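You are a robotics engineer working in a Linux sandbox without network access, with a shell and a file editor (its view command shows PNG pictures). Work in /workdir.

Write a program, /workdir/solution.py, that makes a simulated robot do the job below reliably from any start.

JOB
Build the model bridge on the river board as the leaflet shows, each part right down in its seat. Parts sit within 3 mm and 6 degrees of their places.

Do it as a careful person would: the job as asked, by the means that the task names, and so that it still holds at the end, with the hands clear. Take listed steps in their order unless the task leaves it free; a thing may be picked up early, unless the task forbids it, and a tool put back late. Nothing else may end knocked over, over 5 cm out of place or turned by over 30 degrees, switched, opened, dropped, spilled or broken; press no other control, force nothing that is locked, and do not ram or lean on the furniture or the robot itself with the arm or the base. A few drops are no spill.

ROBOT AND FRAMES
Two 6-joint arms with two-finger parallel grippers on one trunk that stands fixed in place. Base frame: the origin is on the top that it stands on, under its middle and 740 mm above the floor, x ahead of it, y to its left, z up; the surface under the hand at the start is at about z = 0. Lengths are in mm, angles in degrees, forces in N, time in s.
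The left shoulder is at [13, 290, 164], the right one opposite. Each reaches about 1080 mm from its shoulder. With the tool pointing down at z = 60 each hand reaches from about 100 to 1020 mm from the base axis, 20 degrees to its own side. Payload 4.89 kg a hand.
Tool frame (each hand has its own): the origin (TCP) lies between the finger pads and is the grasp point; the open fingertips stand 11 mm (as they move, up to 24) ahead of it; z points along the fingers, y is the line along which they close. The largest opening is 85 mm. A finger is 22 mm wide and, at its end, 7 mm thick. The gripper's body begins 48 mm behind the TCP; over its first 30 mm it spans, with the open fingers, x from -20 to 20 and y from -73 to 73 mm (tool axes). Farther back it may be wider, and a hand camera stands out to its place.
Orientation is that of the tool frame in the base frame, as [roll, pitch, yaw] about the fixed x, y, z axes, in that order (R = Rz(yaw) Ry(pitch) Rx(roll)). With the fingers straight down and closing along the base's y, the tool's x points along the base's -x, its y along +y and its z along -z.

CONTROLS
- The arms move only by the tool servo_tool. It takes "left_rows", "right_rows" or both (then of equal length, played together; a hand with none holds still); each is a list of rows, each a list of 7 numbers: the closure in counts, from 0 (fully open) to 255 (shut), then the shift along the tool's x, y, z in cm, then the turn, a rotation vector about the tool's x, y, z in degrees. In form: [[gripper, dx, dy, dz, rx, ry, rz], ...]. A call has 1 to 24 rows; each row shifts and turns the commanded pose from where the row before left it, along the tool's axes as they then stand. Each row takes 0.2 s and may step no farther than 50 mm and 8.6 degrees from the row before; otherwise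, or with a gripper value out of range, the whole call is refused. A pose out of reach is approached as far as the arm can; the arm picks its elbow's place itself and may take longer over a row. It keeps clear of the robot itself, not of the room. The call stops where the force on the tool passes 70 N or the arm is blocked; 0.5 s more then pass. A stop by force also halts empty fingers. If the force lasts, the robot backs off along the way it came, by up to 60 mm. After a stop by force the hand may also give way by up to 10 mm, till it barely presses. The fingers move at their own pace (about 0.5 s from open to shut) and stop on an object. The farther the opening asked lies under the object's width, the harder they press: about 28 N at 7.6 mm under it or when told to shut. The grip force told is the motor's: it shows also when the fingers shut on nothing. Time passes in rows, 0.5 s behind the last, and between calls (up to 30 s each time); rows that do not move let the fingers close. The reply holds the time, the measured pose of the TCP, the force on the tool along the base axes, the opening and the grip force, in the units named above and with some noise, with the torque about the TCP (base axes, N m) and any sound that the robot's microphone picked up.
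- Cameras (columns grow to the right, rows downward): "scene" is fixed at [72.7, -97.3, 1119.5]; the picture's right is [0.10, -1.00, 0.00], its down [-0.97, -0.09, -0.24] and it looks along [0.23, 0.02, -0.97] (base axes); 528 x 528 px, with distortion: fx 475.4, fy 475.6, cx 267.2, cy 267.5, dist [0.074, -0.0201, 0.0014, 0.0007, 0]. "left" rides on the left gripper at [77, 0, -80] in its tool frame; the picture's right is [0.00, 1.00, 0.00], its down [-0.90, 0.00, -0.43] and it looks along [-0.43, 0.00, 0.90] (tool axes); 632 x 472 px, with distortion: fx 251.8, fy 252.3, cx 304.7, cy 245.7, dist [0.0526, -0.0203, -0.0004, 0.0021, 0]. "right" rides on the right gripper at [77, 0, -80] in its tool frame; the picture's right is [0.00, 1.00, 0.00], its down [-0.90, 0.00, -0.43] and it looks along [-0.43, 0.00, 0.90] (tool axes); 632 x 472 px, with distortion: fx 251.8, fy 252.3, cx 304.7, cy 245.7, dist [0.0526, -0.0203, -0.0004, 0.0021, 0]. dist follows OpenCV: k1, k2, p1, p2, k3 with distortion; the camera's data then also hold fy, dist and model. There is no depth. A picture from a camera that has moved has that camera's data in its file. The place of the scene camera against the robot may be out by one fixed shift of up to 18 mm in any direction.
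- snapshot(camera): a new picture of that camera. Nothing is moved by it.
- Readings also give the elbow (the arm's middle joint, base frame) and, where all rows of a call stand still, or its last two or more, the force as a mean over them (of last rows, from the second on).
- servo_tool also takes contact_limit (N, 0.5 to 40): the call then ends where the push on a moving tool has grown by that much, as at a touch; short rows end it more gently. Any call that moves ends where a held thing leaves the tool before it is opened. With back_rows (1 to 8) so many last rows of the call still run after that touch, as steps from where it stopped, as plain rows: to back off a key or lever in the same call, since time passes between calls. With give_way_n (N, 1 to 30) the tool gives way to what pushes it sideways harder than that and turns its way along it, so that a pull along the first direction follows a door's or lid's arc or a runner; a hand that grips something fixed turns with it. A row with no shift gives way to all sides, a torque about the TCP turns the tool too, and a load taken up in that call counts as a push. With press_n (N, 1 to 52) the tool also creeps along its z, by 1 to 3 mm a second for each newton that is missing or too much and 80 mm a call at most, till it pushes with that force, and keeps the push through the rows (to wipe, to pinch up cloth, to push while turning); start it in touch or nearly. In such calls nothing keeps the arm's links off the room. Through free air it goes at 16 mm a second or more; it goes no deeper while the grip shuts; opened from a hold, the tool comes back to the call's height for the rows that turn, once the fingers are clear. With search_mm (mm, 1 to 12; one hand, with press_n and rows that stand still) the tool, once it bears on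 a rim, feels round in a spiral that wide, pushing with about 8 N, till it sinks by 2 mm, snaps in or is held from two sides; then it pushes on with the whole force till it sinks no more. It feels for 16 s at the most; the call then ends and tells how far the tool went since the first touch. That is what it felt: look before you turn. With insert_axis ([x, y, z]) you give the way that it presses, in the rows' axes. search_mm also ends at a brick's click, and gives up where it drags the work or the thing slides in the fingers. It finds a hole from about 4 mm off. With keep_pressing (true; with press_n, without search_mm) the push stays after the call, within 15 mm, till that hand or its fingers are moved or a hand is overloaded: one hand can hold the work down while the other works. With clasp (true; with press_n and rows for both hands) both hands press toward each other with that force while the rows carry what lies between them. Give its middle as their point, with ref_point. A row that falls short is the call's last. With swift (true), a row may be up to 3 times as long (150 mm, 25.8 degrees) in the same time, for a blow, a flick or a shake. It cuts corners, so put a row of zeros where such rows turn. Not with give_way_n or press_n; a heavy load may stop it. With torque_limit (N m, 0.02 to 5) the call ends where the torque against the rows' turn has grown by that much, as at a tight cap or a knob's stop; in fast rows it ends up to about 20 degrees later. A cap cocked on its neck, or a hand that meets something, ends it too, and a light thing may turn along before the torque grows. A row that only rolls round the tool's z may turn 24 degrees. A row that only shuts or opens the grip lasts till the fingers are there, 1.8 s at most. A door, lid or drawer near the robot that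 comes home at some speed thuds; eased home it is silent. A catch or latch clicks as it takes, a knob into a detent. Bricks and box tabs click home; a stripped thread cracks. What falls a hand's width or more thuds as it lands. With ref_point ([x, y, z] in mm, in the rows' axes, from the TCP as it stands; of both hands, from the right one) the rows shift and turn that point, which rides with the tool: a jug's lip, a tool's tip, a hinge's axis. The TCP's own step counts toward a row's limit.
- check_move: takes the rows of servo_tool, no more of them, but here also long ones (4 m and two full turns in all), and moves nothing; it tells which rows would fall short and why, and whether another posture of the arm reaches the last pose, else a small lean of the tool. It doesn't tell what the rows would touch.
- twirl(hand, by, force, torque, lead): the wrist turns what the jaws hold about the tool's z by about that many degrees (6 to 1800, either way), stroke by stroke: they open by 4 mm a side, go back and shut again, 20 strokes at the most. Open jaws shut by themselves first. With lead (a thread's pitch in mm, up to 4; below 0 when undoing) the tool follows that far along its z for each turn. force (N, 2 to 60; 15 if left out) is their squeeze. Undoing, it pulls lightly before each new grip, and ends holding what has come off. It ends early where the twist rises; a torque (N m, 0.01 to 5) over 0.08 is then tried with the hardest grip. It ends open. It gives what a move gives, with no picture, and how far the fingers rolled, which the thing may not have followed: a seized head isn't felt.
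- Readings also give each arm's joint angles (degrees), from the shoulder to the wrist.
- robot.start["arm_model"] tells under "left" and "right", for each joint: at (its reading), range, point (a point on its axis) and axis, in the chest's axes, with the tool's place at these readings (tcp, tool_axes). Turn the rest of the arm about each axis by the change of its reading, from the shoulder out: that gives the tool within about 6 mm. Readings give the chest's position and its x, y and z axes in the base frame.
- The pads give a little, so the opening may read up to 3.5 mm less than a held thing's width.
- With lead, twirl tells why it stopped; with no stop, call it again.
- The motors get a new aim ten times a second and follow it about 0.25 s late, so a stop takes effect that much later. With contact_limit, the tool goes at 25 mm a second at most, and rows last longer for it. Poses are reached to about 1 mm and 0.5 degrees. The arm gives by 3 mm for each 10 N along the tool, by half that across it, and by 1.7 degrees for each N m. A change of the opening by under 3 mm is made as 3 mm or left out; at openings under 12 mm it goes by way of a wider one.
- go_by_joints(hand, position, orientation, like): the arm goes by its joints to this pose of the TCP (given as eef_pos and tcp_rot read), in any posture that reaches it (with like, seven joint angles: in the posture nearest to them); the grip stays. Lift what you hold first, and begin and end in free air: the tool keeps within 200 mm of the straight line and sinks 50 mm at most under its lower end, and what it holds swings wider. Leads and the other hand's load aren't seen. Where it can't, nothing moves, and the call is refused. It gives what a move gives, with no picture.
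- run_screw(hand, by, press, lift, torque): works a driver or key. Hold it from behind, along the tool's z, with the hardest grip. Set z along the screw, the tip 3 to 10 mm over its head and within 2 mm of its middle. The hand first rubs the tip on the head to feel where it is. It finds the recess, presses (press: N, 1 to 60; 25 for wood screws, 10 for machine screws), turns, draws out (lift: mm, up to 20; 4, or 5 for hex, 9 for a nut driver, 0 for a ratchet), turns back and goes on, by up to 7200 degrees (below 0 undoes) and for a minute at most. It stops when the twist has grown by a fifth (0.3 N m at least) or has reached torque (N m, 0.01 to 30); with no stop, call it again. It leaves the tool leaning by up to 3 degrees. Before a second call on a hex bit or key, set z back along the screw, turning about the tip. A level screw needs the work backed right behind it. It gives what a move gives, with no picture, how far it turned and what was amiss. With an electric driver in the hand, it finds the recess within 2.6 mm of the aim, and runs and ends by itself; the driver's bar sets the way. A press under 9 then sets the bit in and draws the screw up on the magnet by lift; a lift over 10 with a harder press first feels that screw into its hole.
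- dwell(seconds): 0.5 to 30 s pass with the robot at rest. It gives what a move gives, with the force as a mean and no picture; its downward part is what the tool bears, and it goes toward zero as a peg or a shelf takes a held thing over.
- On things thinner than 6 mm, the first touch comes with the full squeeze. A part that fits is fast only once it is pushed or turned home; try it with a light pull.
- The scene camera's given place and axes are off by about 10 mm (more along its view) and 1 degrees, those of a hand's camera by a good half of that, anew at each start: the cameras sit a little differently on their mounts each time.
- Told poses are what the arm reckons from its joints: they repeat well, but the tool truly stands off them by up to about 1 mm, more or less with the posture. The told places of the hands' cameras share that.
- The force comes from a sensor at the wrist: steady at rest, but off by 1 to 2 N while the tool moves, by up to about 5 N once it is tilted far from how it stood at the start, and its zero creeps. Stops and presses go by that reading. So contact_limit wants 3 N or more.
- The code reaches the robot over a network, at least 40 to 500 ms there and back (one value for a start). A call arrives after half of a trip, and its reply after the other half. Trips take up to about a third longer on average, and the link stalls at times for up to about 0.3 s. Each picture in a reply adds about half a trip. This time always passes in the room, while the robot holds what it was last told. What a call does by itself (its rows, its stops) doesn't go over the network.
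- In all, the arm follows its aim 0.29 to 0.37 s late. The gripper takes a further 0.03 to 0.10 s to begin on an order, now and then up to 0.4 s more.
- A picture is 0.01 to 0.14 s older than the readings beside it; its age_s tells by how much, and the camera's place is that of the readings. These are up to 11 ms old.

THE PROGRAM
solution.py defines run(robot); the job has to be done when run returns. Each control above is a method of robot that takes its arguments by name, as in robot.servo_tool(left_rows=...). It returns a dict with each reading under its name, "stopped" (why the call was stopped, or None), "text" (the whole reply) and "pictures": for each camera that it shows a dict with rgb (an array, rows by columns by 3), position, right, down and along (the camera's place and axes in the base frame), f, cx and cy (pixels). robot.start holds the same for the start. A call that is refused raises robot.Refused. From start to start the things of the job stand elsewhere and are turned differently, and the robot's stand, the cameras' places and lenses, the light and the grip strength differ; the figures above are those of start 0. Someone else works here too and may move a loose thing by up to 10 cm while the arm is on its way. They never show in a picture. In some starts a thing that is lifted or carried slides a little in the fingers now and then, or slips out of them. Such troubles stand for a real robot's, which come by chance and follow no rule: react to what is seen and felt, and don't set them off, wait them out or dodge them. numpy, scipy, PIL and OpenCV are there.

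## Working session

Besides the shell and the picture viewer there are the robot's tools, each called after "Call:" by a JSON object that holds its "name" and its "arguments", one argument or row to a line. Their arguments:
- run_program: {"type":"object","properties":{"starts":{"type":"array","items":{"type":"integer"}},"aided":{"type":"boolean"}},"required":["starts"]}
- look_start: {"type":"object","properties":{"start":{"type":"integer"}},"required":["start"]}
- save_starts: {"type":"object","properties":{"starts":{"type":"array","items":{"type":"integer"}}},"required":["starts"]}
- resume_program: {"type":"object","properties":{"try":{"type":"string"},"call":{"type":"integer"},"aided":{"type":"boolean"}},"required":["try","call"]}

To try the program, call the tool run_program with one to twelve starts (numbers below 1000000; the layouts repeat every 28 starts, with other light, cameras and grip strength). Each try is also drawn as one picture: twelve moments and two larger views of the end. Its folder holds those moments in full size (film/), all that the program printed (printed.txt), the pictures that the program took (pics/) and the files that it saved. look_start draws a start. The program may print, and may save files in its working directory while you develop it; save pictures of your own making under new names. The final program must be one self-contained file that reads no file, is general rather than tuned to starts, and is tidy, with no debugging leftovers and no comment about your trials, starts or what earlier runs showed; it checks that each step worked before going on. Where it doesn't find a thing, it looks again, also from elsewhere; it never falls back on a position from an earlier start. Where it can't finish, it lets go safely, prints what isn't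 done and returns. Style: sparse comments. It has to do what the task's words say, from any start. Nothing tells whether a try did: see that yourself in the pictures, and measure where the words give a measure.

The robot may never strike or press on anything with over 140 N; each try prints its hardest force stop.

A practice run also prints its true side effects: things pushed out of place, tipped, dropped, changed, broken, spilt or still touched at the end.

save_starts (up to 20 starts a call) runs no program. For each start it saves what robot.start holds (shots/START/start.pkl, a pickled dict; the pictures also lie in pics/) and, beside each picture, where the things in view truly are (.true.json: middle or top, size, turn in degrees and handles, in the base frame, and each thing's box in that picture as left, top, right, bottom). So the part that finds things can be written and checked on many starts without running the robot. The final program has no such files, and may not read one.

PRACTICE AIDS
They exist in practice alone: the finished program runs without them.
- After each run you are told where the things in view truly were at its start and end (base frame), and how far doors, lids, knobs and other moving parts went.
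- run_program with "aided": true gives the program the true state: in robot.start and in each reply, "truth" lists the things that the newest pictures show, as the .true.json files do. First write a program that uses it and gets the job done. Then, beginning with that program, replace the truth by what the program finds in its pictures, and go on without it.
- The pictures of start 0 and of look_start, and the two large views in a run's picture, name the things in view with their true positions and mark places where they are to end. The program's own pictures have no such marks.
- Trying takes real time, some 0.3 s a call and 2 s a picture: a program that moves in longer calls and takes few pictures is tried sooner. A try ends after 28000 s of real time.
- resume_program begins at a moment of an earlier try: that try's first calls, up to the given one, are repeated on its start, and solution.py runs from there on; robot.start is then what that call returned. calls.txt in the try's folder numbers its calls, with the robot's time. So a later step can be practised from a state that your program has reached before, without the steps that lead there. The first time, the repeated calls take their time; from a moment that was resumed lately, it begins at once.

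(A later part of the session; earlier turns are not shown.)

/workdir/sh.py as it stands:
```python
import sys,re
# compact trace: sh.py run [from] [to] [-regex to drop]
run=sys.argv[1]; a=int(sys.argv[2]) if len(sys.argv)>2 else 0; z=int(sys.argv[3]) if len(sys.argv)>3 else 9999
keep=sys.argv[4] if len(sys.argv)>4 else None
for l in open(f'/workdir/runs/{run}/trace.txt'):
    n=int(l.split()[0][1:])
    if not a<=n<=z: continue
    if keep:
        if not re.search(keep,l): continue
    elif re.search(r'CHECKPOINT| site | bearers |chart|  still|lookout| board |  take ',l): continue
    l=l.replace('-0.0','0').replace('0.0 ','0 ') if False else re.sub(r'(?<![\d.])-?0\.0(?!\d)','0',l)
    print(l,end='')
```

```bash
cd /workdir && export OMP_NUM_THREADS=1 OPENBLAS_NUM_THREADS=1; python sh.py 035_start56 60 270 | cut -c1-170; python sh.py 035_start82 100 600 'SETBACK|move |examined|laid|STOP|gone|doubt|onward|took' | cut -c1-150 | awk '/truss slipped/{f=1} f' | grep -v took | head -40
```

```text
#64 confirm pier 0.58 0.38 1.00 179 [0.3 1.2 0.1 0.2 0.1 -0.7]
#67 took False 24.10 [0.3 0.4 0 0.2 0.2 0.2] [0 0.6 2.5]
#72  held 158 0.67 37.56 [-0.1 -0.5 0 0 0 -0.4] 0.68 38.21 [-0.1 -0.9 0.3 -0.6 0 -0.4]
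#75  held 151 0.60 29.57 [0 -0.1 0 0 0.1 -0.2] 0.64 33.17 [0 -1.1 1.3 -0.7 0.2 -0.2]
#77  down [-0.3 -1.1 4.9 -0.1 0.2 0.2] [1.2 0.2 0.9] True
#79  press [-0.3 -0.7 0.1 -0.1 0.1 0.1] [2.2 1.5 7.4] False
#82   rise pier -0.53 -0.74
#82 SEATED pier 178 0.73 [-0.2 -1.4 1.4 -1.4 0 0.6] 0.67 [-0.4 -3.6 4.3 -2.8 0.4 0.6] 142.00
#82   rise pier 2.06 0.69
#82 move deck left 2.14 [291.8 422.7 23.5] 149.10 10.08 78 to [198.0 79.5 48.1] True
#88 confirm deck 0.81 0.81 1.00 330 [0.7 -0.1 0 0.3 0.1 -0.1]
#90 took True 78.40 [0.9 0.8 5.3 0.1 -0.2 -0.2] [-2.4 0.9 11.7]
#92 SETBACK the deck was not gripped 166.30 [289.9 424.1 7.5]
#110 examined deck [196.2 430.0 14.0] 4 0.72 0.72 3.95 [225.3 426.1 0.9 0.2 -0.1 149.1]
#110 move deck right 2.65 [225.4 426.1 22.3] 149.10 0.16 78 to [198.0 79.5 48.1] True
#115 confirm deck 0.83 0.81 0.95 304 [-0.1 0.2 -0.3 0.1 0.1 -0.1]
#120 took False 58.00 [-0.1 0.2 -0.3 -0.1 -0.3 0] [0.4 -0.9 0]
#124  held 296 0.80 94.99 [0.1 0.3 -0.1 0 0.1 0] 0.80 94.83 [0.1 0.3 -0.1 0 0.1 0]
#127  held 296 0.77 89.37 [0 0 0 -0.1 0 0] 0.77 89.41 [0 0 0 -0.1 0 0]
#129  down [1.0 -1.1 0.5 -0.1 -0.2 -0.2] [-0.4 -1.3 0] True
#130  press [1.1 -1.2 0.4 0 -0.2 -0.3] [-1.4 -0.3 6.8] False
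#133 SEATED deck 330 0.83 [0 0 0.1 -0.1 -0.1 0.1] 0.83 [0 0 0.1 -0.1 -0.1 0.1] 251.40
#133   rise deck 0.26 -0.15
#133 move truss left 1.56 [409.0 -4.5 81.5] 67.11 0.36 26 to [219.5 74.8 53.4] True
#139 confirm rack 0.74 0.59 0.91 354 [0.7 -0.7 -1.4 -0.1 -0.3 0]
#139  slot 0.81 133 [0 -0.1 -0.2 0 0.1 -0.1]
#142 took False 6.00 [0.6 0.3 -0.6 -0.3 0.1 0] [0.5 1.4 1.4]
#147 SETBACK the truss slipped (test, 0.17) 276.60 [375.4 11.2 87.0]
#150 SEATED deck 372 0.74 [0.1 0.2 0.2 0.3 -0.4 0.2] 0.74 [0.1 0.3 0.4 0.8 -0.5 0.2] 282.20
#150   rise deck 1.08 -0.62
#153 SEATED deck 380 0.71 [0 0.1 0.1 0.7 -0.1 0.1] 0.71 [0 0.3 0.2 1.6 -0.2 0.2] 286.20
#153   rise deck 0.69 -0.53
#165 examined truss [377.1 19.7 61.2] 4 0.61 0.65 3.97 [375.8 11.4 -0.1 0.1 0.2 68.3]
#165 move truss left 1.47 [376.0 11.4 68.0] 68.35 0.23 26 to [219.4 74.5 53.2] True
#170 confirm truss 0.80 0.84 1.00 133 [0.2 -0.2 -0.4 -0.3 -0.1 0.1]
#173 took False 6.00 [0.8 0.4 1.1 -0.1 0.2 0] [0 1.2 1.4]
#177  held 106 0.74 44.40 [0 0.4 0.2 0.1 -0.1 0] 0.75 45.00 [0.1 0.5 1.2 0.2 -0.5 0]
#180  held 106 0.76 46.24 [0 0.1 0.2 0 0 0.1] 0.76 46.10 [0.1 0.1 0.7 0 -0.2 0.1]
#182  down [0.4 1.6 8.7 10.1 0 0] [0.8 0 1.9] True
#183  slide [0.4 -1.5 6.9 10.2 0.2 0] [0.7 1.4 1.7] False
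#184  right [0.1 -1.2 0.4 0.3 0.1 0] [0.7 0.3 1.1] False
#185  press [0.2 -1.2 -0.2 0.3 -0.1 0] [1.5 1.0 7.7] False
#188 SEATED truss 133 0.79 [0.5 -0.3 -0.3 -0.2 -0.1 0.1] 0.79 [0.6 -0.4 -0.1 -0.3 -0.3 0.1] 349.30
#188   rise truss -0.16 -0.46
#188 move truss left 1.67 [450.3 -21.6 80.1] 67.10 0.10 26 to [177.5 86.0 53.5] True
#192 confirm rack 0.80 0.74 0.95 287 [0 -0.2 0.1 0.1 -0.1 -0.1]
#192  slot 0.79 133 [0 -0.1 -0.2 -0.1 0 0]
#195 took False 6.00 [0.6 0.1 1.1 -0.3 0.1 0.2] [0.4 0.8 1.3]
#200 SETBACK the truss slipped (test, 0.90) 370.50 [123.9 100.9 195.9]
#203 SEATED truss 153 0.60 [0.5 0.2 0.2 0.1 -0.2 -0.2] 0.60 [0.2 -0.2 2.5 -0.6 0.7 -0.3] 375.70
#203   rise truss 0.51 -0.02
#206 SEATED truss 210 0.56 [0.1 -0.7 2.1 -1.1 0.1 -0.1] 0.57 [0.2 -1.1 2.8 -1.5 0.1 -0.1] 379.70
#206   rise truss 2.26 1.85
#218 examined truss [124.9 110.2 61.2] 4 0.63 0.59 4.00 [123.7 101.3 0.4 0.1 0.1 74.4]
#218 move truss left 1.03 [123.9 101.3 68.5] 254.40 0.16 26 to [177.1 86.3 53.8] True
#222 confirm truss 0.80 0.72 1.00 133 [-0.2 -0.4 0.1 -0.1 0.2 0]
#225 took False 6.00 [0.3 -0.3 -0.1 0.1 0.3 -0.1] [0.8 1.4 1.4]
#229  held 106 0.75 45.18 [0.2 -0.5 -0.2 -0.2 -0.1 0] 0.76 45.63 [0.2 -0.6 -0.4 -0.2 -0.2 0.1]
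#232  held 107 0.73 43.18 [0.1 -0.1 -0.1 0 -0.1 0] 0.73 43.28 [0.1 -0.1 -0.2 -0.1 -0.1 0]
#234  down [-0.3 -1.4 8.5 -10.2 -0.2 0.1] [1.2 -0.8 1.0] True
#235  slide [-0.9 1.5 7.3 -10.2 0 0.2] [2.4 -1.1 1.5] False
#236  right [-0.9 0.6 -0.1 -0.4 -0.1 0.2] [1.0 0.1 1.5] False
#237  press [-0.9 0.6 -0.2 -0.3 -0.1 0.2] [1.3 0.4 7.5] False
#240   rise truss 0.18 -0.25
#240 SEATED truss 133 0.78 [-0.5 0 0.2 0 0.2 0.1] 0.76 [0 0.1 1.0 0.1 -4.8 0] 436.20
#240   rise truss 0.56 -0.11
#240 move beam left 1.76 [445.6 115.0 28.0] 143.32 0.16 30 to [208.9 120.6 112.6] True
#245 confirm beam 0.95 0.98 1.00 101 [0.2 0.9 -0.4 0.2 0.1 -0.3]
#248 took False 10.00 [0 -0.4 -0.3 0 0.1 0] [0.8 1.4 1.3]
#253  held 76 0.94 33.13 [-0.2 0.3 0.2 0 0.1 -0.2] 0.95 33.50 [-0.2 -0.4 1.1 -0.4 0.1 -0.2]
#256  held 77 0.89 30.88 [-0.1 -0.1 -0.1 0 0 0.1] 0.90 31.12 [-0.1 -0.4 0.3 -0.5 0.1 0.1]
#258  down [-0.3 0.3 0.1 0 0.1 0.1] [1.0 -0.4 1.0] False
#259  press [-0.5 -0.5 -1.0 0.1 0.1 0.1] [2.2 0 7.4] False
#262 SEATED beam 103 0.73 [-0.1 -0.5 -0.4 -0.1 0 0.3] 0.67 [0 -0.7 0.1 -4.0 -0.4 0.2] 482.50
#262   rise beam -0.33 -0.47
#262 move beam right 2.12 [486.4 -232.8 28.0] 351.36 0.18 30 to [197.8 79.8 112.1] True
#269 confirm beam 0.87 0.97 1.00 100 [1.5 -1.5 -0.4 -0.1 -0.1 0]
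#183 SETBACK the truss slipped (test, 0.70) 332.80 [337.3 -404.9 113.0]
#201 examined truss [326.1 -388.9 61.2] 4 0.63 0.61 4.00 [329.1 -386.9 -0.4 -0.3 -0.3 100.2]
#201 move truss right 1.49 [410.4 -442.7 82.1] 98.63 10.03 26 to [267.2 -381.1 53.4] True
#223 move truss right 7.59 [333.7 -414.5 70.1] 100.38 29.98 26 to [223.7 -381.7 53.4] True
#235 SETBACK the truss slipped (test, 0.30) 414.40 [384.7 -369.6 162.9]
#244 doubt beam 0.27 0.01 1.00 170
#244 gone beam [361.2 -320.6] 0.03
#253 examined truss [349.5 -293.8 61.2] 4 0.66 0.79 4.00 [367.8 -324.8 23.2 50.4 -92.7 -92.9]
#253 move beam right 3.81 [402.5 -208.2 27.6] 86.52 0.05 30 to [400.0 -200.0 0] False
#265 laid beam [400.1 -200.1 0.2 0.1 -0.1 89.5] 0.18
#267 move beam right 3.67 [400.1 -200.1 28.2] 179.50 0.00 30 to [400.0 -200.0 0] False
#279 laid beam [400.7 -200.0 0 -0.1 0 90.0] -0.02
#281 move beam right 3.67 [400.7 -200.0 28.2] 180.00 0.00 30 to [400.0 -200.0 0] False
#293 laid beam [400.2 -200.1 0.1 0.3 0 90.0] 0.01
#295 move beam right 3.67 [400.2 -200.1 28.2] 180.00 0.00 30 to [400.0 -200.0 0] False
#307 laid beam [399.9 -199.5 0.2 0 0.3 90.1] 0.04
#309 move beam right 3.67 [399.9 -199.5 28.2] 180.10 0.00 30 to [400.0 -200.0 0] False
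#321 laid beam [399.8 -199.8 0.1 0.4 0.1 89.6] -0.12
#323 move beam right 3.67 [399.8 -199.8 28.2] 179.60 0.00 30 to [400.0 -200.0 0] False
#335 laid beam [401.1 -199.9 -0.2 -0.1 -0.1 90.1] -0.30
#337 move beam right 3.67 [401.1 -199.9 28.2] 180.10 0.00 30 to [400.0 -200.0 0] False
#349 laid beam [400.2 -199.3 0.3 -0.1 0.1 90.1] 0.30
#351 move beam right 3.67 [400.2 -199.3 28.2] 180.10 0.00 30 to [400.0 -200.0 0] False
#363 laid beam [400.0 -199.9 -0.4 0.5 -0.1 90.1] -0.62
#365 move beam right 3.67 [400.1 -200.0 28.2] 180.10 0.00 30 to [400.0 -200.0 0] False
#377 laid beam [399.9 -200.1 0 0 0.2 89.7] -0.09
#379 move beam right 3.67 [399.9 -200.0 28.2] 179.70 0.00 30 to [400.0 -200.0 0] False
#391 laid beam [400.2 -200.0 -0.2 0.3 0.3 90.3] -0.42
#393 move beam right 3.67 [400.3 -200.0 28.2] 180.30 0.00 30 to [400.0 -200.0 0] False
#405 laid beam [400.0 -200.2 -0.4 0.2 0.3 89.8] -0.58
#407 move beam right 3.67 [400.1 -200.2 28.2] 179.80 0.00 30 to [400.0 -200.0 0] False
#419 laid beam [400.7 -200.0 0.1 0.1 -0.1 89.9] 0.09
#421 move beam right 3.67 [400.7 -200.0 28.2] 179.90 0.00 30 to [400.0 -200.0 0] False
#433 laid beam [400.6 -200.3 0.1 -0.4 0.1 89.9] 0.04
#435 move beam right 3.67 [400.6 -200.3 28.2] 179.90 0.00 30 to [400.0 -200.0 0] False
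#447 laid beam [400.1 -200.3 -0.1 0.1 0.2 89.9] -0.25
#449 move beam right 3.67 [400.1 -200.3 28.2] 179.90 0.00 30 to [400.0 -200.0 0] False
#461 laid beam [399.9 -199.3 -0.4 0.2 -0.2 89.9] -0.40
#463 move beam right 3.67 [399.9 -199.3 28.2] 179.90 0.00 30 to [400.0 -200.0 0] False
#475 laid beam [400.5 -200.3 0.5 0.1 0 89.9] 0.49
```

```bash
cd /workdir && ls && wc -l src/*.py && diff -r src src_v2f | head -250
```

```text
a.txt
an3.py
an4.py
an5.py
an_reach.py
an_reach2.py
b.txt
calls.py
col1.py
col2.py
col3.py
col4.py
dbg.py
dev.py
devtail.py
e.py
e1.py
ed.py
ev.py
geo1.py
geo2.py
geo3.py
held_set.pkl
held_set.py
hs.py
lf.py
load.py
mk.py
mont.py
near.py
near2.py
o2.txt
own.py
pics
replay.py
res.py
rp.py
runs
s1.txt
s2.txt
sh.py
shots
shots.py
simplan.py
solution.py
src
src_v1
src_v2a
src_v2b
src_v2c
src_v2d
src_v2e
src_v2f
st.py
start0
t.png
t0.py
t1.py
t2.py
t3.py
t4.py
t5.py
t6.py
t7.py
t8.py
t9.py
t_a.py
t_f.py
t_g.py
t_h.py
t_ho.py
t_mot.py
t_pair.py
t_proto.py
t_reach.py
t_surv.py
tr_drop.py
tr_explore.py
tr_foot.py
tr_ramp.py
tr_slide.py
tru.py
v
v1.png
vdev.py
why.py
x1.npy
   152 src/a_geom.py
   183 src/b_arm.py
   152 src/c_kit.py
   429 src/d_vision.py
   203 src/e_motion.py
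    94 src/f_grips.py
   432 src/g_room.py
   261 src/h_plan.py
   359 src/i_job.py
  2265 total
diff -r src/h_plan.py src_v2f/h_plan.py
7c7
<     """Which hand takes which part how, and where it puts it: into a seat, onto the table, or within reach of an onward move."""
---
>     """Which hand takes which part how, and where it puts it: into a seat, or else onto the table."""
11c11
<         self.opening, self.course, self.onward = None, None, None
---
>         self.opening, self.course = None, None
103,104c103,104
<     def seatings(self, part, seat, around, giver=None):
<         """Moves that take a part straight to this seat, the easiest first; giver: the posture of an arm that holds the part."""
---
>     def seatings(self, part, seat, around):
>         """Moves that take a part straight to this seat, the easiest first."""
110,113d109
<             if giver:
<                 picks = part.T @ np.array([grip.T for grip in holds])
<                 room = np.min([Posture(hand, backed(picks, distance)).slack_to(giver) for distance in (0, 30, HOVER)], 0)
<                 costs += tightness(room, 20) if hand != giver.hand else np.inf
219,235d214
<     def hand_over(self, part):
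<         """For a truss that lies flat: one hand holds it up by its edges, and the other takes it on by its faces."""
<         around = self.room.obstacles(part)
<         targets = np.array([pose(x, y, 220, yaw, 0, roll) for x, y, yaw, roll in itertools.product(
<             (330, 400), (0, 150, -150), (0, 30, 150, 180, 210, 330), (45, -45))])
<         takes = [Move(cost - abs(grip.T[0, 3]) / 20, hand, part, grip, part.T)
<                  for hand, fitting, costs in self.takes(part, any_grips(TRUSS), around) for grip, cost in zip(fitting, costs)]
<         for take in varied(ranked(takes, lambda move: self.room_to_take(move, around)), 4):
<             costs = stance_costs(take.hand, targets @ take.grip.T, around)
<             for i in np.argsort(costs)[:min(12, (costs < np.inf).sum())]:
<                 take.target, giver = targets[i], Posture(take.hand, raised(targets[i], 28) @ take.grip.T)
<                 offered = Part(Thing(TRUSS, raised(targets[i], 28), None))
<                 moves = (move for seat in self.room.open_seats(TRUSS) for move in self.seatings(offered, seat, around, giver))
<                 take.onward = next(moves, None)
<                 if take.onward and self.charted(take):
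<                     return take
< 
260,261c239
<         flat = [part for part in own if shape is TRUSS and lean(part.T) > 45]
<         return self.direct(shape) or next(filter(None, itertools.chain(map(self.hand_over, flat), map(shift, own + near))), None)
---
>         return self.direct(shape) or next(filter(None, map(shift, own + near)), None)
diff -r src/i_job.py src_v2f/i_job.py
53,54d52
<         if arms.load[OTHER[hand]]:
<             self.let_go(OTHER[hand], 85)
68,81d65
<     def pass_on(self, move):
<         """Has the other hand take the held part and carry it on; gives that hand's move."""
<         arms, onward = self.arms, move.onward
<         onward.part.thing.T = arms.measured(move.hand) @ arms.load[move.hand].T
<         trace("onward", onward.hand, onward.cost, untwist(onward.part.T), untwist(onward.grip.T), untwist(move.grip.T))  # dev
<         self.room.things.append(onward.part.thing)
<         arms.set_fingers(onward.hand, onward.opening)
<         if not arms.travel(onward.hand, backed(onward.pick(), HOVER), then=[onward.pick()]):
<             self.room.remove(onward.part)
<             raise Setback(f"the {onward.hand} hand found no way to the other one")
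<         self.take(onward)
<         self.carry(onward)
<         return onward
< 
261d244
<             move = self.pass_on(move) if move.onward else move
```

```bash
cd /workdir && cat src/h_plan.py src/i_job.py
```

```text
# ---------------------------------------------------------------- planning

HOVER = 60.0


class Move:
    """Which hand takes which part how, and where it puts it: into a seat, onto the table, or within reach of an onward move."""

    def __init__(self, cost, hand, part, grip, target, seat=None):
        self.cost, self.hand, self.part, self.grip, self.target, self.seat = cost, hand, part, grip, target, seat
        self.opening, self.course, self.onward = None, None, None

    def pick(self):
        return self.part.T @ self.grip.T

    def lifting(self, T, load, around):
        """Poses that lift the part; one that lies close to an arm's foot is first drawn out from under its bulge."""
        cloud, others = carried_cloud(load), [solid for solid in around if solid is not TABLE]
        out = T
        if clearance(T, cloud, FEET) < 10:
            outs = (shifted(T, step) for span in range(4, 61, 4) for step in disc(span, 1.5, 18))
            out = next((B for B in outs if clearance(B, cloud, FEET) > 12 and clearance(between(T, B, 6), cloud, others) > 1), T)
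        return between(T, out, 6) * (out is not T) + between(out, raised(out, 24), 8)

    def stops(self, load, source, room, around):
        """Where the carrying may end: next to a seat, so that the part doesn't hide it."""
        goal = self.target @ inv(load.T)
        if self.seat is None:
            yield raised(goal, 28)
            return
        cloud, above = carried_cloud(load), raised(goal, DEPTHS[load.shape] + 35)
        nearer, outward = -np.sign(goal[:2, 1] @ (goal - source)[:2, 3]), unit(room.site.T[:3, :2] @ self.seat[:2, 3])
        for side, up, out, sign in [*itertools.product((55,), (0, 30, 60), (0, 20), (1, -1)), (0, 0, 0, 1), (0, 0, 20, 1)]:
            aside = shifted(above, sign * nearer * side * goal[:3, 1] + out * outward + up * UP)
            if clearance(between(above, aside, 10), cloud, around) > 1.5 and clearance(aside, cloud, around) > 13:
                if Posture(self.hand, aside, load).slack()[0] > 3:
                    yield aside


def ranked(moves, surcharge):
    """The moves, cheapest first; the surcharge is slow to reckon and is added only as far as needed."""
    ready = []
    for move in sorted((m for m in moves if m.cost < np.inf), key=lambda m: m.cost):
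        while ready and ready[0].cost <= move.cost:
            yield ready.pop(0)
        move.cost += surcharge(move)
        if move.cost < np.inf:
            bisect.insort(ready, move, key=lambda m: m.cost)
    yield from ready


def varied(moves, most):
    """For each hand the first few moves that differ in its direction or in the way that the part is to lie."""
    kinds = {hand: set() for hand in HANDS}
    for move in moves:
        kind = tuple(np.round(np.r_[2 * move.pick()[:3, 2], move.pick()[:3, 0], move.target[2, :3]]))
        if kind not in kinds[move.hand] and len(kinds[move.hand]) < most:
            kinds[move.hand].add(kind)
            yield move
        if all(len(seen) == most for seen in kinds.values()):
            return


class Planner:
    """Chooses the next move."""

    def __init__(self, room, arms, scout):
        self.room, self.arms, self.scout, self.failures = room, arms, scout, []

    def grudges(self, hand, holds, place):
        """What the earlier failures of a hand at this place add to the cost of each grip; after two it is given up there."""
        failed = [move.grip for move, at in self.failures if move.hand == hand and np.linalg.norm(at - place) < 20]
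        each = 1.5 if len(failed) < 2 else np.inf
        return np.array([sum(each + 4 * (np.abs(grip.T - old.T)[:3, :3].max() < 0.3) for old in failed) for grip in holds])

    def takes(self, part, holds, around):
        """For each hand, the grips that it can take a part with, and what each costs."""
        holds = usable(part.shape, part.T, holds)
        for hand in self.scout.hands() if holds else ():
            costs = stance_costs(hand, part.T @ np.array([grip.T for grip in holds]), around) + [grip.cost for grip in holds]
            costs += self.grudges(hand, holds, part.middle)
            if (costs < np.inf).any():
                yield hand, [grip for grip, cost in zip(holds, costs) if cost < np.inf], costs[costs < np.inf]

    def room_to_take(self, move, around):
        """Sets how wide the fingers open, and tells what the want of room costs."""
        wide, narrow = (min(85, move.grip.width + play) for play in (20, 10))
        costs = {gap: tightness(descent_room(move.pick(), gap, around), 10) + (gap < wide)
                 + 3 * tightness(descent_room(move.pick(), gap, FEET) + 4, 20) for gap in (wide, narrow)}
        move.opening = min(costs, key=costs.get)
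        # On the way up, neither the shut hand nor its load may catch under the bridge.
        cloud = np.r_[hand_cloud(move.grip.width), apply(inv(move.grip.T), move.part.shape.cloud)]
        headroom = clearance([raised(move.pick(), z) for z in (20, 30, 40, 55, 70)], cloud, [s for s in around if s.points[:, 2].min() > 25])
        crowding = np.clip(4 - 0.4 * clearance(move.pick(), hand_cloud(move.opening), [self.room.clutter]), 0, 6)
        return costs[move.opening] + tightness(headroom - 4, 10) + crowding

    def room_to_put(self, move, around):
        return tightness(descent_room(move.target @ move.grip.T, min(85, move.grip.width + 8), around), 6)

    def targets(self, shape, seat):
        return [self.room.site.T @ seat @ pose(yaw=turn) for turn in range(0, 360, shape.period)]

    def seatings(self, part, seat, around, giver=None):
        """Moves that take a part straight to this seat, the easiest first; giver: the posture of an arm that holds the part."""
        moves, shape = [], part.shape
        for (hand, holds, costs), target in itertools.product(self.takes(part, grips(shape), around), self.targets(shape, seat)):
            way = np.linalg.norm((target - part.T)[:2, 3]) / 1000 + abs(wrap(heading(target) - heading(part.T))) / 300
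            costs = costs + stance_costs(hand, target @ np.array([grip.T for grip in holds]), around) + way
            costs += self.grudges(hand, holds, target[:3, 3])
            if giver:
                picks = part.T @ np.array([grip.T for grip in holds])
                room = np.min([Posture(hand, backed(picks, distance)).slack_to(giver) for distance in (0, 30, HOVER)], 0)
                costs += tightness(room, 20) if hand != giver.hand else np.inf
            moves += [Move(cost, hand, part, grip, target, seat) for cost, grip in zip(costs, holds)]
        return ranked(moves, lambda move: self.room_to_put(move, around) + self.room_to_take(move, around))

    def charted(self, move):
        """Whether there is a way all along for a move, which the other arm can keep out of."""
        hand, load, pick, around = move.hand, Load(move.part.shape, move.grip), move.pick(), self.room.obstacles(move.part)
        lifted = move.lifting(pick, load, around)[-1]
        carry = next((path for stop in itertools.islice(move.stops(load, lifted, self.room, around), 2)
                      for path in self.arms.routes(hand, lifted, stop, load, around)), None)
        go = carry and next(self.arms.routes(hand, self.arms.aim[hand], backed(pick, HOVER), None, self.room.obstacles()), None)
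        if go:
            move.course = [Posture(hand, go + [pick]), Posture(hand, carry + [move.target @ move.grip.T], load)]
        trace("  chart", move.part.shape.name, hand, move.cost, bool(carry), bool(go), bool(go) and len(self.arms.refuges(OTHER[hand], move.course)))  # dev
        return bool(go and self.arms.refuges(OTHER[hand], move.course))

    def is_clear(self, shape, seat, but):
        loose = bodies(thing for thing in self.room.things if thing is not but.thing)
        return clearance([raised(self.room.site.T @ seat, z) for z in (0, 20)], shape.cloud, loose) > 1

    def direct(self, shape):
        """The best move to a seat, with an eye to what it leaves for the other parts of the shape."""
        parts, seats = self.room.parts(shape), self.room.open_seats(shape)
        options, costs = {}, np.full((max(len(parts), len(seats)),) * 2, 30.0)
        for (i, part), (j, seat) in itertools.product(enumerate(parts), enumerate(seats)):
            moves = self.seatings(part, seat, self.room.obstacles(part))
            best = next(moves, None)
            if best and self.is_clear(shape, seat, part):
                options[i, j], costs[i, j] = itertools.chain([best], moves), best.cost

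        def outlook(pair):
            rest = np.delete(np.delete(costs, pair[0], 0), pair[1], 1)
            return 1.01 * costs[pair] + rest[linear_sum_assignment(rest)].sum() - 30 * (parts[pair[0]].thing.level != 0)

        return next((move for pair in sorted(options, key=outlook) for move in varied(options[pair], 4) if self.charted(move)), None)

    def spots(self, around):
        """Free places on the part of the table where things are known to have stood."""
        ground = Solid(np.r_[self.room.ground, apply(self.room.site.T, BOARD.hull.points), 50 * UP[None]] * [1, 1, 1e3] - [0, 0, 1e3])
        free = np.min([solid.distance(CELLS + 10 * UP) for solid in around + [self.room.clutter] if solid is not TABLE], 0)
        robot = np.min([np.linalg.norm((CELLS - base)[:, :2], axis=1) for base in (*SHOULDER.values(), 0)], 0)
        return CELLS[(ground.distance(CELLS) < 0) & (free > 45) & (robot > 170)]

    def onward_costs(self, shape, places, around):
        """For each of these upright poses, how hard it would be to take the part on from there to the open seats."""
        holds, costs = grips(shape), []
        for seat in self.room.open_seats(shape):
            best = np.full(len(places), 30.0)
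            for hand, target in itertools.product(self.scout.hands(), self.targets(shape, seat)):
                stances = stance_costs(hand, target @ np.array([grip.T for grip in holds]), around)
                moves = [Move(cost + grip.cost, hand, None, grip, target) for cost, grip in zip(stances, holds)]
                for move in itertools.islice(ranked(moves, lambda move: self.room_to_put(move, around)), 2):
                    best = np.minimum(best, move.cost + stance_costs(hand, places @ move.grip.T, around))
            costs.append(best)
        return np.mean(costs, 0)

    def set_downs(self, take, around, later):
        """Ways to end a move with the part on the table, lying as its target does; if upright, where it can go on from."""
        shape, grip, upright = take.part.shape, take.grip, lean(take.target) < 1
        grid = np.array([(x, y, yaw) for x, y, _ in self.spots(around + later) for yaw in range(0, 360, 30)]).reshape(-1, 3)
        targets = twists(grid * [1, 1, 0], grid * UP) @ take.target
        costs = take.cost + stance_costs(take.hand, targets @ grip.T, around)
        costs += sum(np.linalg.norm(grid[:, :2] - T[:2, 3], axis=1) for T in (take.part.T, self.room.site.T)) / 500
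        targets, costs = targets[costs < np.inf], costs[costs < np.inf]
        if not len(targets):
            return
        if upright:
            costs += self.onward_costs(shape, targets, around + later)
        else:
            onward = itertools.product(self.scout.hands(), righting_grips(shape, take.target))
            costs += functools.reduce(np.minimum, (stance_costs(hand, targets @ hold.T, around) for hand, hold in onward), 30.0)

        def surcharge(move):
            free = clearance(move.target, shape.cloud, [s for s in around + later + FEET + [self.room.clutter] if s is not TABLE])
            cost = tightness(free - 12, 28) + self.room_to_put(move, around)
            if upright and cost < np.inf:
                laid = Part(Thing(shape, move.target))
                ways = [next(self.seatings(laid, seat, around + later), None) for seat in self.room.open_seats(shape)]
                cost += 10 * ways.count(None) if any(ways) else np.inf
            return cost

        best = np.argsort(costs)[:60]
        for move in ranked([Move(costs[i], take.hand, take.part, grip, targets[i]) for i in best], surcharge):
            move.opening = take.opening
            yield move

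    def lies(self, cost, hand, part, grip):
        """The ways in which the part can be laid down out of this grip."""
        present = np.argmax([T[2, :3] @ part.T[2, :3] for T in LIES[part.shape]])
        for rank, T in enumerate(LIES[part.shape][:1 if lean(part.T) < 20 else None]):
            lie = part.shape.laid(T, 0.0)
            if can_lay(part.shape, lie, grip):
                tilt = lean(lie @ grip.T @ FINGERS_DOWN)
                yield Move(cost + (rank > 0) * (20 if rank < present else 45) + (tilt / 20) ** 2, hand, part, grip, lie)

    def shift(self, part, later):
        """A move that stands a part up, or lays it where it is easier to take; later: solids that will be there by then."""
        around, holds = self.room.obstacles(part), grips(part.shape) + any_grips(part.shape)
        takes = [move for hand, fitting, costs in self.takes(part, holds, around) for grip, cost in zip(fitting, costs)
                 for move in self.lies(cost, hand, part, grip)]
        for take in varied(ranked(takes, lambda move: self.room_to_take(move, around)), 5):
            trace("  take", part.shape.name, take.hand, take.cost, take.pick()[:3, 2], take.target[2, :3])  # dev
            for move in itertools.islice(self.set_downs(take, around, later), 2):
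                if self.charted(move):
                    return move

    def hand_over(self, part):
        """For a truss that lies flat: one hand holds it up by its edges, and the other takes it on by its faces."""
        around = self.room.obstacles(part)
        targets = np.array([pose(x, y, 220, yaw, 0, roll) for x, y, yaw, roll in itertools.product(
            (330, 400), (0, 150, -150), (0, 30, 150, 180, 210, 330), (45, -45))])
        takes = [Move(cost - abs(grip.T[0, 3]) / 20, hand, part, grip, part.T)
                 for hand, fitting, costs in self.takes(part, any_grips(TRUSS), around) for grip, cost in zip(fitting, costs)]
        for take in varied(ranked(takes, lambda move: self.room_to_take(move, around)), 4):
            costs = stance_costs(take.hand, targets @ take.grip.T, around)
            for i in np.argsort(costs)[:min(12, (costs < np.inf).sum())]:
                take.target, giver = targets[i], Posture(take.hand, raised(targets[i], 28) @ take.grip.T)
                offered = Part(Thing(TRUSS, raised(targets[i], 28), None))
                moves = (move for seat in self.room.open_seats(TRUSS) for move in self.seatings(offered, seat, around, giver))
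                take.onward = next(moves, None)
                if take.onward and self.charted(take):
                    return take

    def rising(self, shapes):
        """The solids that the steps of these shapes have yet to add to the bridge."""
        return bodies(Thing(shape, self.room.site.T @ seat) for shape in shapes for seat in self.room.open_seats(shape))
< truncated lines 239-355 >
...d.width + 12)

    def shed(self, hand):
        """Frees the hand by laying its part on the table; failing that, on whatever is under it."""
        arms, load, planner = self.arms, self.arms.load[hand], self.planner
        arms.rise(hand, arms.aim[hand][2, 3] + 40)
        part = Part(Thing(load.shape, arms.aim[hand] @ inv(load.grip.T)))
        takes = sorted(planner.lies(0.0, hand, part, load.grip), key=lambda move: move.cost)
        tools = (move.target @ load.grip.T for take in takes for move in itertools.islice(planner.set_downs(take, self.room.obstacles(), []), 10))
        over_table = any(arms.travel(hand, raised(T, 28 - load.shape.lowest(T @ load.T))) for T in tools)
        self.lay_down(hand, 8 if over_table else 2)

    def look_with_load(self, hand, level=False):
        """A picture, and from it the pose of the held part, which may have slid between the pads and, unless level, swung."""
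        view, load = self.scout.look(hand), self.arms.load[hand]
        around, guess, closing = solids([self.room.site]), view.tool @ load.T, load.T[1, :3]
        REC.note(hand, load.shape.name, load.T, self.scout.mounts[hand], self.room.site.T, [(s.name, T) for s, T in self.room.built], level)  # dev

        def fitted(start, along, down, swing, search=0):
            spread = by_axis(closing, 0.3, along, swing, 0.4)
            spread[2] = down
            return Fit([view], load.shape, start, spread, around, search * spread * (spread > 1), held=True)

        # Only on a long part does a slight swing show reliably.
        sway = 1 if load.shape.size.max() > 150 else 0.03
        near = fitted(guess, 0.6, 0.15, sway)
        if level:
            wide = strongest(fitted(T, 4, 0.15, sway, 1.6) for T in load.shape.slides(guess))
        else:
            starts = [turned(guess, angle * view.tool[:3, 1], view.tool[:3, 3]) for angle in range(-30, 31, 6)]
            wide = strongest(fitted(fitted(T, 4, 5, 1, 1.6).T, 2, 3, 3) for T in starts)
        trace(" held", near.count, near.support, near.evidence, untwist(inv(guess) @ near.T), wide.support, wide.evidence, untwist(inv(guess) @ wide.T))  # dev
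        better = wide.evidence > max(1.15 * near.evidence, 0) + 3 and wide.support > near.support + (0.05 if level else 0.11)
        slid = better and load.shape.apart(near.T, wide.T) > 1.5
        fit, load.sure = wide if slid else near, load.sure and (level or not slid)
        load.T = inv(view.tool) @ fit.T
        view.hide(moved(load.shape.solids, fit.T))
        return view

    def measure_site(self, views):
        """Measures the board's place anew; tells whether it is still about there, as far as it shows."""
        site = self.room.site
        fit = Fit(views, site.shape, site.resting(), (3, 3, 1, 0.15, 0.15, 1), self.scout.backdrop(site), (4, 4, 0, 0, 0, 1))
        trace(" site", fit.count, fit.support, untwist(inv(site.T) @ fit.T))  # dev
        if fit.count > 30 and fit.support > 0.4:
            site.T = fit.T
        return fit.count <= 30 or fit.support > 0.4

    def bearing(self, views, shape):
        """The board's frame as the parts stand that are to bear this shape; they have a little play."""
        site = self.room.site
        if not self.measure_site(views):
            self.scout.find_board_again(views[0].hand)
            raise Setback("the board is not where it was")
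        if shape not in BEARERS:
            return site.T
        bearers = joined("bearers", [member for member in self.room.built if member[0] is BEARERS[shape]])
        rest = joined("rest", [member for member in site.shape.members if member[0] is not BEARERS[shape]])
        fit = Fit(views, bearers, site.T, (0.5, 0.5, 0.5, 0.1, 0.1, 0.3), moved(rest.solids, site.T))
        trace(" bearers", fit.count, fit.support, untwist(inv(site.T) @ fit.T))  # dev
        return fit.T

    def outward(self, place):
        """The signs of the directions in a seat's frame that lead away from the middle of the board."""
        return np.where(place[:3, :3].T @ (place - self.room.site.T)[:3, 3] > -2, 1, -1)

    def square_up(self, hand, place):
        """Presses the held part onto the rim of its seat, which levels it and tells how far down it sits between the pads."""
        arms, load = self.arms, self.arms.load[hand]
        rim = place @ pose(*(self.outward(place)[:2] * RIMS[load.shape]), DEPTHS[load.shape])
        arms.line(hand, raised(rim @ inv(load.T), 14), step=10)
        if not arms.line(hand, raised(rim @ inv(load.T), -16), step=2, contact_limit=3.5):
            raise Setback(f"the {load.shape.name} is not in the fingers as it seemed")
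        arms.press_home(hand, 18)
        T = arms.measured(hand) @ load.T
        trace(" felt", untwist(inv(rim) @ T), arms.force(hand))  # dev
        load.T, load.sure = inv(arms.measured(hand)) @ raised(T, rim[2, 3] - T[2, 3]), True
        arms.line(hand, raised(rim @ inv(load.T), 8), step=5)

    def insert(self, hand, place):
        """Lowers the held part into its seat and presses it home; tells whether it is right down."""
        arms, load = self.arms, self.arms.load[hand]
        def show(w): trace(w, untwist(inv(place) @ arms.measured(hand) @ load.T), place[:3, :3].T @ arms.force(hand), bool(arms.reading["stopped"]))  # dev
        depth, (pitch, roll, inside) = DEPTHS[load.shape], LEANS.get(load.shape, (0, 0, 0))
        way = np.sign([pitch, roll, 0]) * self.outward(place)
        corner = pose(*(way * load.shape.size / 2))

        def at(share, aside, height):
            tipped = pose(pitch=share * way[0] * pitch, roll=-share * way[1] * roll)
            return place @ pose(*(way * aside + height * UP)) @ corner @ tipped @ inv(corner) @ inv(load.T)

        arms.line(hand, at(1, -inside, depth + 4))
        arms.line(hand, at(1, -inside, depth - 5 if roll else -1.5), step=1.5 if roll else 2, contact_limit=3.5)
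        show(" down")  # dev
        if roll:
            offset = arms.aim[hand] @ inv(at(1, -inside, depth - 2))
            arms.press(hand, 3, [offset @ at(1, aside, depth - 2) for aside in np.linspace(-inside, inside, 4)], 2)
            show(" slide")  # dev
            offset = arms.aim[hand] @ inv(at(1, 0.7 * inside, depth - 3))
            arms.press(hand, 6, [offset @ at(share, min(0.7, share) * inside, depth - 3) for share in (0.75, 0.5, 0.25, 0)], 3)
            show(" right")  # dev
        arms.press_home(hand, 9)
        show(" press")  # dev
        return (inv(place) @ arms.measured(hand) @ load.T)[2, 3] < 2.2

    def put(self, move):
        """Brings the held part into its seat, by sight and then by feel."""
        hand, arms, load = move.hand, self.arms, self.arms.load[move.hand]
        shape, depth, seat = load.shape, DEPTHS[load.shape], inv(self.room.site.T) @ move.target
        seat = move.seat @ pose(yaw=180 * round(heading(inv(move.seat) @ seat) / 180))
        views = [self.look_with_load(hand)]
        place = self.bearing(views, shape) @ seat
        arms.line(hand, raised(place @ inv(load.T), depth + 30))
        for along, across in NUDGES:
            squared = not load.sure
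            if squared:
                self.square_up(hand, place)
            if arms.line(hand, raised(place @ inv(load.T), depth + 7), step=5, still=2, contact_limit=6):
                arms.line(hand, raised(arms.aim[hand], 10), step=5, still=2)
            place = self.bearing(views + [self.look_with_load(hand, squared)], shape) @ seat
            if load.sure:
                if clearance(place @ inv(load.T), hand_cloud(load.width), bodies([self.room.site])) < 0:
                    raise Setback(f"the {shape.name} has slid too far up between the pads")
                closing = arms.aim[hand][:3, 1]
                if self.insert(hand, shifted(place, along * unit(np.cross(closing, UP)) + across * closing)):
                    return
                # A try may have turned the part in the fingers and nudged the board.
                arms.line(hand, raised(arms.aim[hand], 10), step=4)
                views, load.sure = [], False
        raise Setback(f"the {shape.name} would not go into its seat")

    def looks_seated(self, view, shape, seat):
        """Whether a view shows a part to be right down in its seat; None if it shows too little of it."""
        site, rest = self.room.site, [member for member in self.room.built if member[1] is not seat]
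        place, around = site.T @ seat, moved(joined("rest", [(BOARD, pose())] + rest).solids, site.T) + self.scout.backdrop(site)
        near = Fit([view], shape, place, (0.7,) * 6, around)
        if near.count > 50:
            wide = strongest(Fit([view], shape, T, (4, 4, 5, 5, 5, 3), around, (5, 5, 10, 0, 0, 0)) for T in shape.slides(place))
            trace("SEATED" if seat is self.room.built[-1][1] else "  still", shape.name, near.count, near.support, untwist(inv(place) @ near.T), wide.support, untwist(inv(place) @ wide.T), self.arms.reading["t"])  # dev
            rise = apply(inv(place) @ near.T, shape.hull.points)[:, 2] - shape.hull.points[:, 2]
            trace("  rise", shape.name, rise.max(), rise.min())  # dev
            return bool(near.support > max(0.4, wide.support - 0.12) and np.abs(rise).max() < 3.6)

    def check(self, views):
        """Takes the parts off the list that none of the views shows in their seats, so that they are looked for closely."""
        room = self.room
        verdicts = {(shape, id(seat)): [] for shape, seat in room.built if all(BEARERS.get(other) is not shape for other, _ in room.built)}
        for view in views:
            if not self.measure_site([view]):
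                view = self.scout.find_board_again(view.hand)
            for shape, seat in room.built:
                if (shape, id(seat)) in verdicts:
                    verdicts[shape, id(seat)].append(self.looks_seated(view, shape, seat))
        for shape, seat in room.built:
            seen = verdicts.get((shape, id(seat)), [])
            if False in seen and True not in seen:
                print(f"a {shape.name} does not seem to be in its seat")
                trace("SETBACK unseated", shape.name)  # dev
                room.set_built([member for member in room.built if member[1] is not seat])
                self.lost[shape] = apply(room.site.T @ seat, shape.middle)

    def carry_out(self, move):
        trace("move", move.part.shape.name, move.hand, move.cost, move.pick()[:3, 3], heading(move.pick()) + 180, 180 - lean(move.pick()), move.opening, "to", move.target[:3, 3], move.seat is not None)  # dev
        if self.reach(move):
            self.take(move)
            self.shaken = True
            self.carry(move)
            move = self.pass_on(move) if move.onward else move
            if move.seat is None:
                self.lay_down(move.hand, 5)
                self.shaken = False
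            else:
                self.put(move)
                self.room.set_built(self.room.built + [(move.part.shape, move.seat)])
                self.let_go(move.hand, move.grip.width + 8)
                self.shaken = self.room.step() is None
                self.check([self.scout.look(move.hand)])

    def advance(self, shape):
        """Gets the step of this shape on by one move."""
        room = self.room
        if room.missing(shape):
            self.lost.setdefault(shape, room.site.T[:3, 3])
        while self.lost:
            lost, place = self.lost.popitem()
            if room.missing(lost):
                self.scout.hunt(lost, place)
        for part, seat in itertools.product(room.parts(shape), room.open_seats(shape)):
            if shape.apart(part.T, room.site.T @ seat) < 3.2:
                room.remove(part)
                room.set_built(room.built + [(shape, seat)])
                return
        move = self.planner.next_move(shape)
        if not move:
            self.start_afresh(shape)
            raise Setback(f"no way was found to bring a {shape.name} to its seat")
        try:
            self.carry_out(move)
        except Setback:
            self.planner.failures.append((move, move.target[:3, 3] if self.arms.load[move.hand] else move.part.middle))
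            raise

    def start_afresh(self, shape):
        """Takes the hands away and forgets earlier failures or, with none, where the parts of this shape lie."""
        room, failures = self.room, self.planner.failures
        for part in room.parts(*SEATS):
            if part.thing in room.things and (part.thing.level is None or part.shape is shape and not failures):
                room.things.remove(part.thing)
                self.lost[part.shape] = part.middle
        failures.clear()
        for hand in HANDS:
            any(self.arms.travel(hand, T, polite=True) for T in self.arms.rests[hand][:8])

    def inspect(self):
        """Looks the bridge over from two sides."""
        self.shaken = False
        if self.room.built:
            self.check(itertools.islice(self.scout.looks_round(self.room.site.T[:3, 3], (240, 300)), 2))

    def free_hands(self):
        for hand in HANDS:
            if self.arms.load[hand]:
                self.shed(hand)

    def build(self):
        """Goes on until the bridge stands, or until several rounds in a row have brought it no further."""
        most, idle = 0, 0
        while idle < 12:
            self.arms.link_room = 14.0 if idle < 4 else 4.0
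            REC.checkpoint(self)  # dev
            try:
                self.free_hands()
                if not self.explored:
                    self.scout.explore()
                    self.explored = True
                    continue  # dev
                if self.shaken:
                    self.inspect()
                if self.room.step() is None:
                    return
                self.advance(self.room.step())
            except Setback as setback:
                print(setback)
                trace("SETBACK", setback, self.arms.reading["t"], setback.lost and setback.lost[1])  # dev
                self.lost.update([setback.lost] if setback.lost else [])
                idle += 0.5
            most, idle = max(most, len(self.room.built)), (idle + 0.5) * (len(self.room.built) <= most)

    def finish(self):
        """Lets go, takes the hands away and tells what is left undone."""
        for hand in HANDS:
            with contextlib.suppress(Setback):
                if self.arms.load[hand]:
                    self.lay_down(hand, 2)
            with contextlib.suppress(Setback):
                self.arms.rise(hand, 260)
        undone = [f"{len(seats)} x {shape.name}" for shape in SEATS if (seats := self.room.open_seats(shape))]
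        print("Not in place: " + ", ".join(undone) if undone else "The bridge is built.")


def run(robot):
    robot = REC.wrap(robot)  # dev
    if RESUME: builder = REC.resume(robot); builder.build(); return builder.finish()  # dev
    builder = Builder(robot)
    builder.build()
    builder.finish()
```

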